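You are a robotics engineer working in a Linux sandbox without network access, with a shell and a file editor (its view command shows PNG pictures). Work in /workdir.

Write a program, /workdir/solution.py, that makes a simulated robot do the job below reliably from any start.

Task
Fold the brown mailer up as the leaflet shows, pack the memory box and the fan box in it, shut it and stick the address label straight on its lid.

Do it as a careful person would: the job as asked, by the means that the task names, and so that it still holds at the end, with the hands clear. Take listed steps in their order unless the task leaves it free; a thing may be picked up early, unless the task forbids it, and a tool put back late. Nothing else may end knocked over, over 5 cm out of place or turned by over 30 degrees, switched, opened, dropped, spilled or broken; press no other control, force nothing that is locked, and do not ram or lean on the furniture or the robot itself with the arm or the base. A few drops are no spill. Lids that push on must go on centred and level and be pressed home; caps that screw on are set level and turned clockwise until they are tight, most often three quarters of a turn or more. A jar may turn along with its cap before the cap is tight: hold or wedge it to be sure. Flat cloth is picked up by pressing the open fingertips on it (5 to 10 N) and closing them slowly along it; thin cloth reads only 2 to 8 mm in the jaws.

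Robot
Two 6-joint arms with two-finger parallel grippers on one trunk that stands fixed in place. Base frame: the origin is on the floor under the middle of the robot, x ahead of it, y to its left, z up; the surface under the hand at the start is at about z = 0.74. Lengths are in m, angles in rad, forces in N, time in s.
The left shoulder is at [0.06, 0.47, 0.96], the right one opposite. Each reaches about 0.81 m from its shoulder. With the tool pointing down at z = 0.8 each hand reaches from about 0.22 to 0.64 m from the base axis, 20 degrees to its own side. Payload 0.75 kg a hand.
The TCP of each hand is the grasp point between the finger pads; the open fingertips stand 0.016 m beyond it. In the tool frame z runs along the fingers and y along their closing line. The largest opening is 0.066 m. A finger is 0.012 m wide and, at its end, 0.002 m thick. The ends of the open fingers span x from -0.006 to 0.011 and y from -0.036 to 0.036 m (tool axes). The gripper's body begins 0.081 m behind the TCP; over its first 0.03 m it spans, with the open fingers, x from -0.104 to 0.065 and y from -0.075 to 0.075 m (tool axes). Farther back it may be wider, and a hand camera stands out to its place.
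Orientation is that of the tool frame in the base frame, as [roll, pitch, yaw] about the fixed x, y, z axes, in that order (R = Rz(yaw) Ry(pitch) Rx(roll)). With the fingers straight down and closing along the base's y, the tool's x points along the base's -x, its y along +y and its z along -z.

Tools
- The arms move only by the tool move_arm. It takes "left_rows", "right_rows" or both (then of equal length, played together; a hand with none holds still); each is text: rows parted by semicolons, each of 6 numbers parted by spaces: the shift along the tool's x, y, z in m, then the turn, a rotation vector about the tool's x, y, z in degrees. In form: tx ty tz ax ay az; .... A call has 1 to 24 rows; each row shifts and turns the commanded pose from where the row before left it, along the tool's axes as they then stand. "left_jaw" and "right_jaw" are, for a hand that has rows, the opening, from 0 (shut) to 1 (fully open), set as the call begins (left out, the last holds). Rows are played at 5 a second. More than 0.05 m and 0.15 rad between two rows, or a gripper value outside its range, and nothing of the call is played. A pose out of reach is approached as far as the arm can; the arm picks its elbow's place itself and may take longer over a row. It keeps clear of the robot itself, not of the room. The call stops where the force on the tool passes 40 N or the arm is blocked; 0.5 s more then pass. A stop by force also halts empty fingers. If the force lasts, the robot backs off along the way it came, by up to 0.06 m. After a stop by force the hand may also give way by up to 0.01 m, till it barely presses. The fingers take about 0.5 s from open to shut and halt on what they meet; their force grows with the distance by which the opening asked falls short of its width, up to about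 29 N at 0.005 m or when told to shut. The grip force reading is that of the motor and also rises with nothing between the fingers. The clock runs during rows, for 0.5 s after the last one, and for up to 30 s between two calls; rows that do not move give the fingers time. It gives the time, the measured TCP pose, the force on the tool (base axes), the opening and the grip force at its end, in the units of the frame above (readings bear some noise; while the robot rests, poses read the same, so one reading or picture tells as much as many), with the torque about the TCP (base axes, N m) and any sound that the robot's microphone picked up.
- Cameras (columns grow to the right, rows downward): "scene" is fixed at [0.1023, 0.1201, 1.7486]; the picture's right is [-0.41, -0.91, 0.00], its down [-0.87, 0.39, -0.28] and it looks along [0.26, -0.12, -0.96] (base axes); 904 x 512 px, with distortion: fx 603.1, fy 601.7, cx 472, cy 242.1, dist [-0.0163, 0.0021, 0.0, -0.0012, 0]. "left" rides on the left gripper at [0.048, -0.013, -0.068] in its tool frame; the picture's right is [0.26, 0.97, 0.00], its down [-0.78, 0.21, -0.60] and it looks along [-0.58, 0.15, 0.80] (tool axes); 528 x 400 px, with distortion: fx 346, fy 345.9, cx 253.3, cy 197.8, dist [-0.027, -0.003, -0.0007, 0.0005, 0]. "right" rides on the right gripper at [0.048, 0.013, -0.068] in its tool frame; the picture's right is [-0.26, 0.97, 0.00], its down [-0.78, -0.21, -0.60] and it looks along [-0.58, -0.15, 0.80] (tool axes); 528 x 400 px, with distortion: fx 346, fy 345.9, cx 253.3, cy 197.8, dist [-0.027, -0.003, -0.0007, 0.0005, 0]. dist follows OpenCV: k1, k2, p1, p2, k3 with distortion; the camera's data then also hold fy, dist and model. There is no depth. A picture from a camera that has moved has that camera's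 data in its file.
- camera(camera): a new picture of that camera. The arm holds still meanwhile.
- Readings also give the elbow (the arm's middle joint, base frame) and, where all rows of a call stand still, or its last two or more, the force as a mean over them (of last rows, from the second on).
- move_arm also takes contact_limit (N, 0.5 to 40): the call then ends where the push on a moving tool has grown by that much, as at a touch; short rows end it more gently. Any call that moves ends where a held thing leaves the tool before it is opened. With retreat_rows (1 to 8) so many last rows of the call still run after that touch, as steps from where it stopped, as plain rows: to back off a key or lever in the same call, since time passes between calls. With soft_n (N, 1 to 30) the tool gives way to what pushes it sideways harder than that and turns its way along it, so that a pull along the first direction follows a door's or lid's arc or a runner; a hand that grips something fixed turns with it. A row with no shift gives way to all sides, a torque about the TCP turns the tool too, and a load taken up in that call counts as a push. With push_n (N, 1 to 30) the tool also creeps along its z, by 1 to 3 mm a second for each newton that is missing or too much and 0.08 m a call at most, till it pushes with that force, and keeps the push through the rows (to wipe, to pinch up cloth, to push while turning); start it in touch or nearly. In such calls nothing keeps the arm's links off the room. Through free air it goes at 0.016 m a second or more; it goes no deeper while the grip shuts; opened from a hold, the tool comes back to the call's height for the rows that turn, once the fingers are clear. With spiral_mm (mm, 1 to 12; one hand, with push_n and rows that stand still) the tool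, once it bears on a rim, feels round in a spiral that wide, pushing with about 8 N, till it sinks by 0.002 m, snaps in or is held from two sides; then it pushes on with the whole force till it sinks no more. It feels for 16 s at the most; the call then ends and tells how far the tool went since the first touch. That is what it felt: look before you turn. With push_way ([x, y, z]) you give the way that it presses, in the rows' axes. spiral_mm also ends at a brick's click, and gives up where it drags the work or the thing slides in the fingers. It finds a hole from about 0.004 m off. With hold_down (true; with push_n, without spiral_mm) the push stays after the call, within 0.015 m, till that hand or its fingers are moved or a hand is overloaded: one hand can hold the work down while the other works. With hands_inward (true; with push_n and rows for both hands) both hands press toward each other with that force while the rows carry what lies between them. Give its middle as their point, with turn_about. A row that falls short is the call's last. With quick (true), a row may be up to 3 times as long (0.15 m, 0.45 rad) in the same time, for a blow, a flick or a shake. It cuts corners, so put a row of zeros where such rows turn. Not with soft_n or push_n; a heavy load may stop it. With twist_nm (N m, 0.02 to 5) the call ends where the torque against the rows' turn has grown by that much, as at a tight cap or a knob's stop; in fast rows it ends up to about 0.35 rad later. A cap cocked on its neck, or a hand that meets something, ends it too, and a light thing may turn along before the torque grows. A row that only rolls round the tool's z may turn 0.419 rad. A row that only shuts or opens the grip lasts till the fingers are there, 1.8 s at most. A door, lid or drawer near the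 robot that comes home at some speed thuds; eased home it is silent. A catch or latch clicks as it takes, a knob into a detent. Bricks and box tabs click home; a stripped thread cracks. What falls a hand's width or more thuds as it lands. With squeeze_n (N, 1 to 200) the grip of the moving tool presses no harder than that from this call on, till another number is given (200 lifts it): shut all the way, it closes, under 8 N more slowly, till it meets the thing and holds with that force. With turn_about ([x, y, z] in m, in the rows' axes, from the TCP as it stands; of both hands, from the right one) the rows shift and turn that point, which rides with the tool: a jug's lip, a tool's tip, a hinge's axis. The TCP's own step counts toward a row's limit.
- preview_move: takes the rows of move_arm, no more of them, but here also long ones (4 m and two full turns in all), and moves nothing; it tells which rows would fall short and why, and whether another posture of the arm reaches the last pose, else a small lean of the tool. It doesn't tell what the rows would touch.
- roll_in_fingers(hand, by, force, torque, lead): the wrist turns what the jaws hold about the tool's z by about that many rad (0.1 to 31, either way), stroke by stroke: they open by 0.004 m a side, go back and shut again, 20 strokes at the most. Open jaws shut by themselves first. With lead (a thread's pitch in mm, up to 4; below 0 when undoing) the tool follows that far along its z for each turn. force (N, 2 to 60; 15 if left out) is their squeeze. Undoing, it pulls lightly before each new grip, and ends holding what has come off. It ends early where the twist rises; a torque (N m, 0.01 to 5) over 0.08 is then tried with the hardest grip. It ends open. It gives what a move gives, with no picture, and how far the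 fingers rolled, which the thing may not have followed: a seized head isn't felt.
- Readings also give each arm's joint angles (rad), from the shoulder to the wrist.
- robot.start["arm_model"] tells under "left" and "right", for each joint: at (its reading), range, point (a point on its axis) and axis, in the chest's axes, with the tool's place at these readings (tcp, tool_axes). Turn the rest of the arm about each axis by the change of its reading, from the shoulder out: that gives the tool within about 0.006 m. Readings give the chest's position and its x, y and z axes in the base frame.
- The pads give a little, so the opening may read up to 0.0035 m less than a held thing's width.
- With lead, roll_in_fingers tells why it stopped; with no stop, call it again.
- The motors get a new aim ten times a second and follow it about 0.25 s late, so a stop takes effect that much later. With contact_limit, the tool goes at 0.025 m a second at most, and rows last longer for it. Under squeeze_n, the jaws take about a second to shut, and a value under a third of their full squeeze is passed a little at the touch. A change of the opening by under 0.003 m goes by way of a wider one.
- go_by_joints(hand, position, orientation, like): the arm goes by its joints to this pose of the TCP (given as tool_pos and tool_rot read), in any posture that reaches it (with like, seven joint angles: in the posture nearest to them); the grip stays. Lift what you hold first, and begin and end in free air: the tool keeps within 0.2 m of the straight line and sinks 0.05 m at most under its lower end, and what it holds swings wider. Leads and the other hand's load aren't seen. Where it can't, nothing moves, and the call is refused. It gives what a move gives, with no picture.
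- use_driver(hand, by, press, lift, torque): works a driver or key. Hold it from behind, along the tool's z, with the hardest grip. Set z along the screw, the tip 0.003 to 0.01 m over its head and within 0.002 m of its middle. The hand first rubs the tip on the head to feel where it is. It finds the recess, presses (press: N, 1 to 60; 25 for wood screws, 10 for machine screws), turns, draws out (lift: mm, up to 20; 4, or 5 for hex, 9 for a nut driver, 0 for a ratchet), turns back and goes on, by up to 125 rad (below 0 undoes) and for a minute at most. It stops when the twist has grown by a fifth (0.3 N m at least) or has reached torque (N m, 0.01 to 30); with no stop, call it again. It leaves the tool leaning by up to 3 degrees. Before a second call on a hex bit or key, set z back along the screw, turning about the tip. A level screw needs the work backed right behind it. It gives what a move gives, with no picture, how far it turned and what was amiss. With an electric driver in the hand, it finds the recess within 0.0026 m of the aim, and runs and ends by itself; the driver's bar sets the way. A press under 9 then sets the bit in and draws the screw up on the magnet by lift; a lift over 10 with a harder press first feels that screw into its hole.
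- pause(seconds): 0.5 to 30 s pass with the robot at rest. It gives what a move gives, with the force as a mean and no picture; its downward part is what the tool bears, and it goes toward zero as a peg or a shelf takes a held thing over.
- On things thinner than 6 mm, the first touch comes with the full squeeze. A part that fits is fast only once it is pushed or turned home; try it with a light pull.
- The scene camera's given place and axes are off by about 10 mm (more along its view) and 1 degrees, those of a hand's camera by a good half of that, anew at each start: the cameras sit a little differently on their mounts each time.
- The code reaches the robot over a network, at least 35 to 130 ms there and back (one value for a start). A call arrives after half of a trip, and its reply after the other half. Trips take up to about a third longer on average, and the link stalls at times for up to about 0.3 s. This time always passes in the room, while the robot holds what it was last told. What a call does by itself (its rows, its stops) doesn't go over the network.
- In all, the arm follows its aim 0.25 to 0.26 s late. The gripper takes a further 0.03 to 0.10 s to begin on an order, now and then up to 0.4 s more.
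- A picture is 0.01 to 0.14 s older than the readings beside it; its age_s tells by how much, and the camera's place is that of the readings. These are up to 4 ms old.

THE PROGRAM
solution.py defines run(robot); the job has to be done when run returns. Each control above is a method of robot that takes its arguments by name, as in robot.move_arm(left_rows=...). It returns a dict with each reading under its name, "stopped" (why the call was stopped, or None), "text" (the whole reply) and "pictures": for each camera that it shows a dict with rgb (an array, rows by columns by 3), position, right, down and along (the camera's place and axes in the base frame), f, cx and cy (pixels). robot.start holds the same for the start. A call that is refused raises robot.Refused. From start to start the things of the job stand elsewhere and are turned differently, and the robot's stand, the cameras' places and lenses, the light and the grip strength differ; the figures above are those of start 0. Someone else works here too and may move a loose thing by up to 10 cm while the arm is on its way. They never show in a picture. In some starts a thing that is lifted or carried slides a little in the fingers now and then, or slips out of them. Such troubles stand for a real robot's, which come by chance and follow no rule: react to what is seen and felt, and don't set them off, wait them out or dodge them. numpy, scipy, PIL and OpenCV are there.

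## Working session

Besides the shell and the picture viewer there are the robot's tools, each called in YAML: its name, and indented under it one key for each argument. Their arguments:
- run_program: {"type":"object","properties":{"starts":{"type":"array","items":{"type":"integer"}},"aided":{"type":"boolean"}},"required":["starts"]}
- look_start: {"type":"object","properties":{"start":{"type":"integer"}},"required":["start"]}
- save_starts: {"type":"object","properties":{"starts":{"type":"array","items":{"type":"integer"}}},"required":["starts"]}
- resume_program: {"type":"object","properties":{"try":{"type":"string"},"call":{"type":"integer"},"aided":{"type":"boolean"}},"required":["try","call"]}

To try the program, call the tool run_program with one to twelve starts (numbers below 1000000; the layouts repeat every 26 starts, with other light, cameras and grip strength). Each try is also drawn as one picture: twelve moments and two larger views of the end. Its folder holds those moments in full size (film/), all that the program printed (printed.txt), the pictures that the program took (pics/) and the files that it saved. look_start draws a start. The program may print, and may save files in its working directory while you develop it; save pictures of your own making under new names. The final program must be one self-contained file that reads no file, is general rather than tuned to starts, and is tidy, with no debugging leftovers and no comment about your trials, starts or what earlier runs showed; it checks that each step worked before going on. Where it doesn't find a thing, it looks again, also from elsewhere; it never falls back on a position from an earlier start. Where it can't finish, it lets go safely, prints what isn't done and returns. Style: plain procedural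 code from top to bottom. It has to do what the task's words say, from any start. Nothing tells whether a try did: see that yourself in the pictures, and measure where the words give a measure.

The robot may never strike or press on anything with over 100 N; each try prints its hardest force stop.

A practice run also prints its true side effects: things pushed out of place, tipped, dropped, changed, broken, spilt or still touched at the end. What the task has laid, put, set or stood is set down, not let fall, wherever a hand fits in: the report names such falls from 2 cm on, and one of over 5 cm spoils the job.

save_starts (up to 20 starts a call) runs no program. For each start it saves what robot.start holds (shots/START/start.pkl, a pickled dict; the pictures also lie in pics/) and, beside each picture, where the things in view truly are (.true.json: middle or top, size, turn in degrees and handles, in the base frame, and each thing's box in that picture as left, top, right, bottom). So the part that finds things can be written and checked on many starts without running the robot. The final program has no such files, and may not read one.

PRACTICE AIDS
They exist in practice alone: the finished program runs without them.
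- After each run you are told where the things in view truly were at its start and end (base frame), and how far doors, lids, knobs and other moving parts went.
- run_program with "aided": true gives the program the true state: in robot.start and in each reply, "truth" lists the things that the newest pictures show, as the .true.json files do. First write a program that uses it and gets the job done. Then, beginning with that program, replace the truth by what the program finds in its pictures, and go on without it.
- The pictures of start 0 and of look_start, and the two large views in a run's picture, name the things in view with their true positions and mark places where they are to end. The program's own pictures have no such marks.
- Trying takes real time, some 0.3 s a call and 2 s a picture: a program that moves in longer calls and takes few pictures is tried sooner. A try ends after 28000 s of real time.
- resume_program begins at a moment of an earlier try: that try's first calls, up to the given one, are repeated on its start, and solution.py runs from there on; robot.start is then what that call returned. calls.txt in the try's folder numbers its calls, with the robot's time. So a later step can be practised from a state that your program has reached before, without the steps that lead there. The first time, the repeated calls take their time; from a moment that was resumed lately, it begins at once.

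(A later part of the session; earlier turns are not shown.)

```bash
cd /workdir && ls -la . dev runs && cat dev/core.py
```

```text
.:
total 52
drwxr-xr-x  7 agent agent  4096 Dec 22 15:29 .
drwxr-xr-x 22 root  root   4096 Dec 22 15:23 ..
drwxr-xr-x  2 agent agent  4096 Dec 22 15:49 dev
drwxr-xr-x  2 agent agent  4096 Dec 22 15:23 pics
drwxr-xr-x 12 agent agent  4096 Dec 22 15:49 runs
drwxr-xr-x 28 agent agent  4096 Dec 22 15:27 shots
-rw-r--r--  1 agent agent 13842 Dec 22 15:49 solution.py
drwxr-xr-x  3 agent agent  4096 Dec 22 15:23 start0
-rw-r--r--  1 agent agent   518 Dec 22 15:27 summ.py

dev:
total 5068
drwxr-xr-x 2 agent agent    4096 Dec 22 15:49 .
drwxr-xr-x 7 agent agent    4096 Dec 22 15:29 ..
-rwxr-xr-x 1 agent agent     569 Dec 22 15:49 b
-rw-r--r-- 1 agent agent 5071287 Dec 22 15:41 cal.pkl
-rw-r--r-- 1 agent agent    2301 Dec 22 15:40 calfit.py
-rw-r--r-- 1 agent agent    2911 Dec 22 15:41 calfit2.py
-rw-r--r-- 1 agent agent    3418 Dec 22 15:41 calfit3.py
-rw-r--r-- 1 agent agent     783 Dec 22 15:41 calvals.py
-rw-r--r-- 1 agent agent    9397 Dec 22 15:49 core.py
-rw-r--r-- 1 agent agent    2069 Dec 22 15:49 dbg.py
-rw-r--r-- 1 agent agent     941 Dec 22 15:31 dims.py
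-rw-r--r-- 1 agent agent     868 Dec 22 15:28 e1.py
-rw-r--r-- 1 agent agent    1596 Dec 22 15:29 e2.py
-rw-r--r-- 1 agent agent    1069 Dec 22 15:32 e3.py
-rw-r--r-- 1 agent agent    1244 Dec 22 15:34 e4.py
-rw-r--r-- 1 agent agent    1580 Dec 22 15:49 e5.py
-rw-r--r-- 1 agent agent    4545 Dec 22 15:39 flatfit.py
-rw-r--r-- 1 agent agent    1307 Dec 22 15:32 kin.py
-rw-r--r-- 1 agent agent    1427 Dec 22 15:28 lib0.py
-rw-r--r-- 1 agent agent    3660 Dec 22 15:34 lib1.py
-rw-r--r-- 1 agent agent    2161 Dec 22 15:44 mock.py
-rw-r--r-- 1 agent agent     618 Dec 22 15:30 mont.py
-rw-r--r-- 1 agent agent    3733 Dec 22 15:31 outline.py
-rw-r--r-- 1 agent agent    4461 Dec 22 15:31 outline2.py
-rwxr-xr-x 1 agent agent     259 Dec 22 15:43 r

runs:
total 48
drwxr-xr-x 12 agent agent 4096 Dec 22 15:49 .
drwxr-xr-x  7 agent agent 4096 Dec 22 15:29 ..
drwxr-xr-x  4 agent agent 4096 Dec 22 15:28 003_start1
drwxr-xr-x  4 agent agent 4096 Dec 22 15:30 004_start0
drwxr-xr-x  4 agent agent 4096 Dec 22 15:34 005_start0
drwxr-xr-x  4 agent agent 4096 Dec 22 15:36 006_start0
drwxr-xr-x  4 agent agent 4096 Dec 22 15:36 006_start1
drwxr-xr-x  4 agent agent 4096 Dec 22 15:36 006_start25
drwxr-xr-x  4 agent agent 4096 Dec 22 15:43 007_start0
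drwxr-xr-x  4 agent agent 4096 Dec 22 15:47 008_start0
drwxr-xr-x  4 agent agent 4096 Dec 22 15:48 009_start0
drwxr-xr-x  4 agent agent 4096 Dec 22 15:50 010_start0
"""Folds the mailer, packs the two boxes, shuts it and sticks the label on.

Lengths are in mm. The world frame is the robot's base frame with z = 0 on the table.
The mailer's frame lies under the middle of its floor: x to the right, y to the lid, z up.
A pose is a 4 x 4 matrix; that of a hand has its origin between the two fingertips.
"""
import cv2
import numpy as np
from scipy.ndimage import map_coordinates
from scipy.optimize import least_squares
from scipy.spatial.transform import Rotation

L, R = 'left', 'right'
UP = np.array([0., 0., 1.])


class Failed(Exception):
    """A step of the job that could not be done."""


# ---------------------------------------------------------------- geometry

def unit(v):
    return np.asarray(v, float) / np.linalg.norm(v)


def make(p=(0, 0, 0), rot=None):
    T = np.eye(4)
    T[:3, 3] = p
    if rot is not None:
        T[:3, :3] = rot
    return T


def shift(x, y, z):
    return make((x, y, z))


def spin(vector):
    return cv2.Rodrigues(np.asarray(vector, float))[0]


def spin_of(T):
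    return Rotation.from_matrix(T[:3, :3]).as_rotvec()


def turn(axis, degrees, about=(0, 0, 0)):
    rot = spin(unit(axis) * np.radians(degrees))
    return make(about - rot @ np.asarray(about, float), rot)


def inv(T):
    return make(-T[:3, :3].T @ T[:3, 3], T[:3, :3].T)


def apply(T, points):
    return np.asarray(points, float) @ T[:3, :3].T + T[:3, 3]


def sin(degrees):
    return np.sin(np.radians(degrees))


def cos(degrees):
    return np.cos(np.radians(degrees))


def heading(v):
    return np.degrees(np.arctan2(v[1], v[0]))


def tool(p, roll, tilt=0, toward=0):
    """Fingertips at p with the camera's side facing roll, then tilted to point toward a heading."""
    T = turn((sin(toward), -cos(toward), 0), tilt) @ turn(UP, roll) @ turn((1, 0, 0), 180)
    return make(p, T[:3, :3])


def between(A, B, step=35, angle=6.3):
    rv = spin_of(inv(A) @ B)
    way = B[:3, 3] - A[:3, 3]
    n = int(max(1, np.ceil(np.linalg.norm(way) / step), np.ceil(np.degrees(np.linalg.norm(rv)) / angle)))
    return [make(A[:3, 3] + way * i / n, A[:3, :3] @ spin(rv * i / n)) for i in range(1, n + 1)]


# ---------------------------------------------------------------- the arms

TABLE = 740.
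SIDE = {L: -1, R: 1}
SHOULDER = {L: np.array([60., 470., 220.]), R: np.array([60., -470., 220.])}
UPPER_ARM, FOREARM, HAND, BEND = np.hypot(300, 59.55), 300., 199.8, np.arctan2(59.55, 300)
TIP = shift(3.6, 0, 16)
LOW = np.array([-3.0, -1.8, 0.3, -3.0, -1.78, -3.0])
HIGH = np.array([3.0, 1.19, 3.05, 3.0, 2.15, 3.0])
MOUNT = {L: make((47.4, -12.6, -67.3), spin(np.radians([-31.15, -23.9, 72.5]))),
         R: make((47.3, 12.3, -68.1), spin(np.radians([-25.65, -33.3, 100.8])))}

now = {}
arm = {L: {}, R: {}}


def about_y(a):
    c, s = np.cos(a), np.sin(a)
    return np.array([[c, 0, s], [0, 1, 0], [-s, 0, c]])


def about_z(a):
    c, s = np.cos(a), np.sin(a)
    return np.array([[c, -s, 0], [s, c, 0], [0, 0, 1]])


def forward(hand, q):
    """The TCP's pose as the robot reckons it from its joints."""
    s = SIDE[hand]
    waist = about_z(s * q[0])
    fore = waist @ about_y(q[1] + q[2])
    rot = fore @ about_z(s * q[3]) @ about_y(q[4]) @ about_z(s * q[5])
    elbow = SHOULDER[hand] + UPPER_ARM * (waist @ about_y(q[1] + BEND))[:, 2]
    return make(elbow + FOREARM * fore[:, 2] + HAND * rot[:, 2], rot)


def backward(hand, T, near):
    """The joints for a TCP pose that lie nearest to the given ones; too far a pose breaks the elbow's limit."""
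    s = SIDE[hand]
    w = T[:3, 3] - HAND * T[:3, 2] - SHOULDER[hand]
    d = min(np.linalg.norm(w), UPPER_ARM + FOREARM - 1e-6)
    q0 = s * np.arctan2(w[1], w[0])
    q1 = (np.arctan2(np.hypot(w[0], w[1]), w[2]) - BEND
          - np.arccos((UPPER_ARM ** 2 + d * d - FOREARM ** 2) / (2 * UPPER_ARM * d)))
    q2 = np.pi + BEND - np.arccos((UPPER_ARM ** 2 + FOREARM ** 2 - d * d) / (2 * UPPER_ARM * FOREARM))
    M = (about_z(s * q0) @ about_y(q1 + q2)).T @ T[:3, :3]
    pitch = np.arccos(np.clip(M[2, 2], -1, 1))
    changes = [np.array([q0, q1, q2, s * np.arctan2(f * M[1, 2], f * M[0, 2]), f * pitch,
                         s * np.arctan2(f * M[2, 1], -f * M[2, 0])]) - near for f in (1, -1)]
    return near + min(((c + np.pi) % (2 * np.pi) - np.pi for c in changes), key=lambda c: c @ c)


def base_error(hand, errors):
    return make(SHOULDER[hand] + errors[12:15], spin([errors[15], errors[16], 0])) @ make(-SHOULDER[hand])


def true_pose(hand, q, errors=None):
    """Where the fingertips really are; errors: camera mount (6), joint offsets (6), arm base (5)."""
    errors = arm[hand]['errors'] if errors is None else errors
    return base_error(hand, errors) @ forward(hand, q + errors[6:12]) @ TIP


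def joints_for(hand, T, near=None):
    errors = arm[hand]['errors']
    near = arm[hand]['q'] if near is None else near
    return backward(hand, inv(base_error(hand, errors)) @ T @ inv(TIP), near + errors[6:12]) - errors[6:12]


def mount(hand, errors=None):
    """The camera's pose in the fingertips' frame."""
    errors = arm[hand]['errors'] if errors is None else errors
    return inv(TIP) @ make(MOUNT[hand][:3, 3] + errors[:3], spin(errors[3:6]) @ MOUNT[hand][:3, :3])


def follow(hand, path, near=None):
    joints = []
    for T in path:
        near = joints_for(hand, T, near)
        joints.append(near)
    return np.array(joints)


def allowed(q):
    return bool(np.all((q > LOW) & (q < HIGH)))


def read_pose(hand):
    reply = now['reply']
    return make(np.array(reply[hand + '_tool_pos']) * 1000 - TABLE * UP,
                Rotation.from_euler('xyz', reply[hand + '_tool_rot']).as_matrix())


def read_joints(hand):
    return backward(hand, read_pose(hand), np.delete(now['reply'][hand + '_joint angles'], 2))


def where(hand):
    return true_pose(hand, read_joints(hand))


def aim(hand):
    return true_pose(hand, arm[hand]['q'])


def width(hand):
    return now['reply'][hand + '_width'] * 1000


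def force(hand):
    return np.array(now['reply'][hand + '_ft_force'])


def lag(q, way):
    """How far the joints stay behind their command, from friction and from the arm's weight."""
    load = 5.9 * np.sin(q[1] + BEND) + 3.1 * np.sin(q[1] + q[2])
    stick = np.array([4.5, 3 + 1.4 * load, 7, 3.5, 3.5, 8])
    sag = np.array([0, max(0, 3 * (load - 4.3)), 1, 0, 0, 0])
    return (stick * way - sag) / 1000


def take_over(hand):
    arm[hand].update(command=read_pose(hand), q=read_joints(hand), way=np.zeros(6), trim=np.zeros(6))


def begin(robot):
    now.update(robot=robot, reply=robot.start, sounds=[])
    for hand in arm:
        arm[hand]['errors'] = np.zeros(17)
        take_over(hand)


def row_to(hand, T):
    a = arm[hand]
    q = joints_for(hand, T)
    a['way'] = np.clip(a['way'] + 300 * (q - a['q']), -1, 1)
    command = forward(hand, np.clip(q + lag(q, a['way']) + a['trim'], LOW - 0.025, HIGH + 0.025))
    step = inv(a['command']) @ command
    a.update(q=q, command=command)
    return ' '.join('%.6f' % v for v in np.r_[step[:3, 3] / 1000, np.degrees(spin_of(step))])


def play(paths, jaws=None, **options):
    """Takes the hands through their lists of poses, one row each. Returns why it stopped, if it did."""
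    for hand, path in paths.items():
        for T, q in zip(path, follow(hand, path)):
            if not allowed(q):
                raise Failed('the %s arm does not reach %s %s' % (hand, T[:3, 3].round(), np.degrees(q).round()))
    n = max(len(path) for path in paths.values())
    for first in range(0, n, 24):
        call = {hand + '_jaw': float(np.clip(gap / 66, 0, 1)) for hand, gap in (jaws or {}).items() if not first}
        for hand, path in paths.items():
            call[hand + '_rows'] = ';'.join(row_to(hand, path[min(i, len(path) - 1)])
                                            for i in range(first, min(n, first + 24)))
        reply = now['reply'] = now['robot'].move_arm(**call, **options)
        odd = {k: v for k, v in reply.items() if not k.startswith(('left_', 'right_', 'chest')) and 'allow a turn' not in k and k not in ('text', 'clock', 'pictures', 'truth') and v}
        if odd: log('  !!', odd)
        if reply['stopped']:
            for hand in paths:
                take_over(hand)
            return reply['stopped']
    return None


def route(hand, poses, step=35, angle=6.3):
    path, last = [], aim(hand)
    for T in poses:
        path += between(last, T, step, angle)
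        last = T
    return path


def move(hand, *poses, step=35, angle=6.3, jaw=None, **options):
    return play({hand: route(hand, poses, step, angle)}, None if jaw is None else {hand: jaw}, **options)


def grip(hand, gap, **options):
    play({hand: [aim(hand)] * 2}, {hand: gap}, **options)
    return width(hand)


def swing_path(hand, goal):
    start = arm[hand]['q']
    for n in range(int(np.abs(goal - start).max() / 0.12) + 1, 200):
        path = [true_pose(hand, start + (goal - start) * i / n) for i in range(n + 1)]
        if all(len(between(A, B)) == 1 for A, B in zip(path, path[1:])):
            return path[1:]


def posture(hand, T, flip=False):
    q = joints_for(hand, T)
    if (q[4] < 0) != flip:
        q = q * [1, 1, 1, 1, -1, 1] + [0, 0, 0, np.pi, 0, np.pi]
    return joints_for(hand, T, (q + np.pi) % (2 * np.pi) - np.pi)


def swing(goals, jaws=None):
    return play({hand: swing_path(hand, q) for hand, q in goals.items()}, jaws)
```

```bash
cd /workdir && cat dev/dbg.py dev/b dev/r dev/e5.py dev/mock.py dev/calvals.py
```

```text
import pickle
np.set_printoptions(precision=1, suppress=True, linewidth=250)
PICS = []
def log(*a):
    with open('log.txt', 'a') as f: print(*a, file=f)
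def truth():
    for t in now['reply'].get('truth') or []: now.setdefault('T', {})[t['name']] = dict(t, at=now['reply'].get('clock'))
    return now.get('T', {})
def true_mailer():
    m = truth()['brown mailer']
    return shift(m['centre'][0] * 1000, m['centre'][1] * 1000, 0) @ turn(UP, m['yaw'])
def snap(c):
    r = now['robot'].camera(camera=c)
    if 'truth' in r: now['reply']['truth'] = r['truth']
    return r['pictures'][c]
def fmt(v): return '(' + ','.join('%.0f' % a for a in v) + ')'
def tell(tag='', hands=(L, R)):
    T = truth(); m = T.get('brown mailer'); M = inv(now['M']) if 'M' in now else np.eye(4); ck = now['reply'].get('clock')
    log(f"#{now.get('calls',0)} {tag}", *[f"{h[0]}{fmt((M @ where(h))[:3,3])}e{fmt(M[:3,:3] @ (where(h) - aim(h))[:3,3])}F{fmt(M[:3,:3] @ force(h))}w{width(h):.0f}" for h in hands],
        *([f"M{fmt(apply(M, np.array(m['centre']) * 1000 - TABLE * UP))}y{m['yaw']:.0f}t{m['tilt']:.0f}"] if m else []),
        *['%s=%.0f' % (''.join(w[0] for w in n.split()[2:]), t['now']) for n, t in sorted(T.items()) if abs(t.get('now', 0)) > 0.7 and t['at'] == ck])
def use_cal(s):
    for h in arm: arm[h]['errors'] = np.array(CALS[s, h]) * np.r_[[1] * 3, [.001] * 9, [1] * 3, .001, .001]
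import copy, base64, zlib
class Counted:
    def __init__(self, robot): self.robot = robot; self.start = robot.start; self.Refused = robot.Refused
    def __getattr__(self, name):
        def call(**k):
            r = getattr(self.robot, name)(**k); now['calls'] = now.get('calls', 0) + 1
            return r
        return call
def mark(name):
    pickle.dump((arm, {k: v for k, v in now.items() if k not in ('robot',)}), open(f'state_{name}.pkl', 'wb')); log('MARK', name, now['calls'])
def start(robot):
    begin(Counted(robot))
    if STATE:
        a, n = pickle.loads(zlib.decompress(base64.b64decode(STATE)))
        for h in arm: arm[h].update(a[h])
        now.update(n)
#!/bin/bash
# b <experiment> [run-number mark]: builds solution.py
cd /workdir; cat dev/core.py $(ls dev/part_*.py 2>/dev/null) dev/calvals.py dev/dbg.py dev/$1.py > solution.py
python3 - "$2" "$3" >> solution.py <<'P'
import sys,glob,base64,zlib,pickle
if sys.argv[1]:
    f=glob.glob(f'runs/{sys.argv[1]}*/state_{sys.argv[2]}.pkl')[0]; b=open(f,'rb').read(); print('STATE =',base64.b64encode(zlib.compress(b))); print(f,pickle.loads(b)[1]['calls'],file=sys.stderr)
else: print('STATE = None')
P
python3 -c "import ast;ast.parse(open('solution.py').read())"; date +%T
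#!/bin/bash
# show the log of the last run and make a montage of its pictures
cd /workdir; d=$(ls -d runs/* | tail -1); echo $d $(date +%T); cat $d/log.txt
python3 dev/mont.py /tmp/a.png ${1:-4} ${2:-0.8} $(ls $d/pics/*.png | grep -v '/000_' | grep -v scene)
def run(robot):
    start(robot); use_cal(0); M = now['M'] = true_mailer()
    hold = lambda z: M @ tool((75, 0, z), -25, 40, 155)
    sc = lambda v, z, t=3: M @ tool((-30, v, z), 180, t, 90) @ shift(0, 33, 0)
    s2 = lambda u, z, t=50: M @ tool((u, 0, z), -90, t, 0) @ shift(0, -33, 0)
    dr = lambda u, v, z: M @ tool((u, v + 50, z), -90)
    swing({L: posture(L, dr(0, 0, 40))}); move(L, dr(0, 0, -1), step=8); move(L, dr(40, 20, -1), step=8); move(L, dr(40, 20, 100)); snap('scene'); tell()
    M = now['M'] = true_mailer()
    swing({R: posture(R, hold(100)), L: posture(L, s2(-245, 100))}, {R: 0})
    play({R: route(R, [hold(15)]), L: route(L, [s2(-245, 10)])})
    move(R, hold(-18), step=8); tell()
    move(L, s2(-245, 0), step=4); snap(L); snap('scene'); mark('a')
    for u, z in ((-236, 0), (-229, 0), (-228, 4), (-227, 10), (-225, 20), (-220, 35), (-210, 55), (-195, 75), (-175, 92), (-150, 105), (-120, 112), (-90, 112)):
        move(L, s2(u, z), step=4); tell(u, [L])
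    snap(L); snap(R); mark('b'); move(L, s2(-90, 135), step=4); tell('off'); snap(R); move(L, s2(-160, 160)); snap('scene'); tell('off', []); snap(R)
    now['reply'] = now['robot'].pause(seconds=5); tell('wait', [])
    swing({L: posture(L, sc(-135, 160))}); move(L, sc(-135, 15)); mark('c')
    move(L, sc(-133, -1), step=8); tell()
    for v in (-125, -119):
        move(L, sc(v, -1), step=3); tell(v, [L])
    for a in (3, 6, 10, 20, 30, 45, 60):
        move(L, sc(-56.5 - 61 * cos(a), 61 * sin(a) - 2), step=3); tell(a, [L])
    move(L, sc(-130, 55), step=5); tell('off', [L]); snap(R)
# dry run: an ideal robot without a world
import sys, pickle, json, runpy, os, numpy as np
from scipy.spatial.transform import Rotation as Rot
s = int(sys.argv[1]) if len(sys.argv) > 1 else 0
G = runpy.run_path('/workdir/solution.py')
class Robot:
    class Refused(Exception): pass
    def __init__(self):
        self.start = pickle.load(open(f'/workdir/shots/{s}/start.pkl', 'rb'))
        T = {}
        for c in ['scene', 'left', 'right']:
            for t in json.load(open(f'/workdir/shots/{s}/pics/000_{c}.true.json'))['things']: T[t['name']] = t
        self.start['truth'] = list(T.values()); self.r = {k: v for k, v in self.start.items() if k != 'arm_model'}; self.n = 0
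    def move_arm(self, **k):
        r = self.r = dict(self.r)
        for h in ('left', 'right'):
            if h + '_rows' not in k: continue
            T = G['make'](np.array(r[h + '_tool_pos']) * 1000 - [0, 0, 740], Rot.from_euler('xyz', r[h + '_tool_rot']).as_matrix()); q = np.delete(r[h + '_joint angles'], 2)
            rows = k[h + '_rows'].split(';')
            for row in rows:
                v = np.array(row.split(), float); assert np.linalg.norm(v[:3]) < .05 and np.linalg.norm(v[3:]) < 8.59, v
                T = T @ G['make'](v[:3] * 1000, G['spin'](np.radians(v[3:]))); q0 = q; q = G['backward'](h, T, q)
                if abs(q - q0).max() > .45: print('JUMP', h, np.degrees(q0).round(), np.degrees(q).round())
            r[h + '_tool_pos'] = list((T[:3, 3] + [0, 0, 740]) / 1000); r[h + '_tool_rot'] = list(Rot.from_matrix(T[:3, :3]).as_euler('xyz')); r[h + '_joint angles'] = list(np.insert(q, 2, 0))
            if h + '_jaw' in k: r[h + '_width'] = k[h + '_jaw'] * .066
        r['clock'] += .5 + .2 * len(rows)
        return r
    def pause(self, seconds): self.r['clock'] += seconds; return self.r
    def camera(self, camera): self.n += 1; return dict(pictures={camera: self.start['pictures'][camera]})
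os.chdir('/tmp'); open('log.txt', 'w')
r = Robot()
try: G['run'](r); print('mock ok', round(r.r['clock']), 's', r.n, 'pictures')
except Exception as e:
    import traceback; print(''.join(traceback.format_exc().splitlines(True)[3:])[-900:])
CALS = {(0, 'left'): [1.93, -7.91, 2.93, -5.51, -14.23, -1.53, -0.13, 1.89, 3.09, 11.87, -36.11, 46.85, -5.36, 2.13, 0.69, 0.53, -4.22], (0, 'right'): [3.11, 3.66, -5.07, 0.15, -5.77, 1.67, 14.85, 5.74, -5.74, -65.47, 3.31, 35.28, -4.24, 4.9, 0.08, -2.01, -1.85], (1, 'left'): [6.01, -1.35, -6.45, 14.15, 6.33, 2.06, 7.4, -3.59, -6.42, 3.2, 23.37, -33.74, 5.4, 2.57, -0.16, -0.12, 4.62], (1, 'right'): [-0.48, 1.27, -0.92, -6.66, 0.18, 4.16, 27.7, -3.48, 5.68, -121.46, -31.34, 70.84, -11.33, 11.0, -2.69, -8.92, -7.97], (25, 'left'): [5.86, -4.58, -10.52, -6.09, -0.65, -4.98, -11.19, -8.88, -7.27, 47.56, 25.21, 88.81, 4.71, 3.36, -0.61, -0.49, 8.54], (25, 'right'): [-5.35, -2.54, 3.54, -3.68, 1.28, 1.88, -1.71, -0.18, -7.61, -8.11, 15.34, 26.55, -2.15, 1.47, -0.6, 1.55, 2.63]}
```

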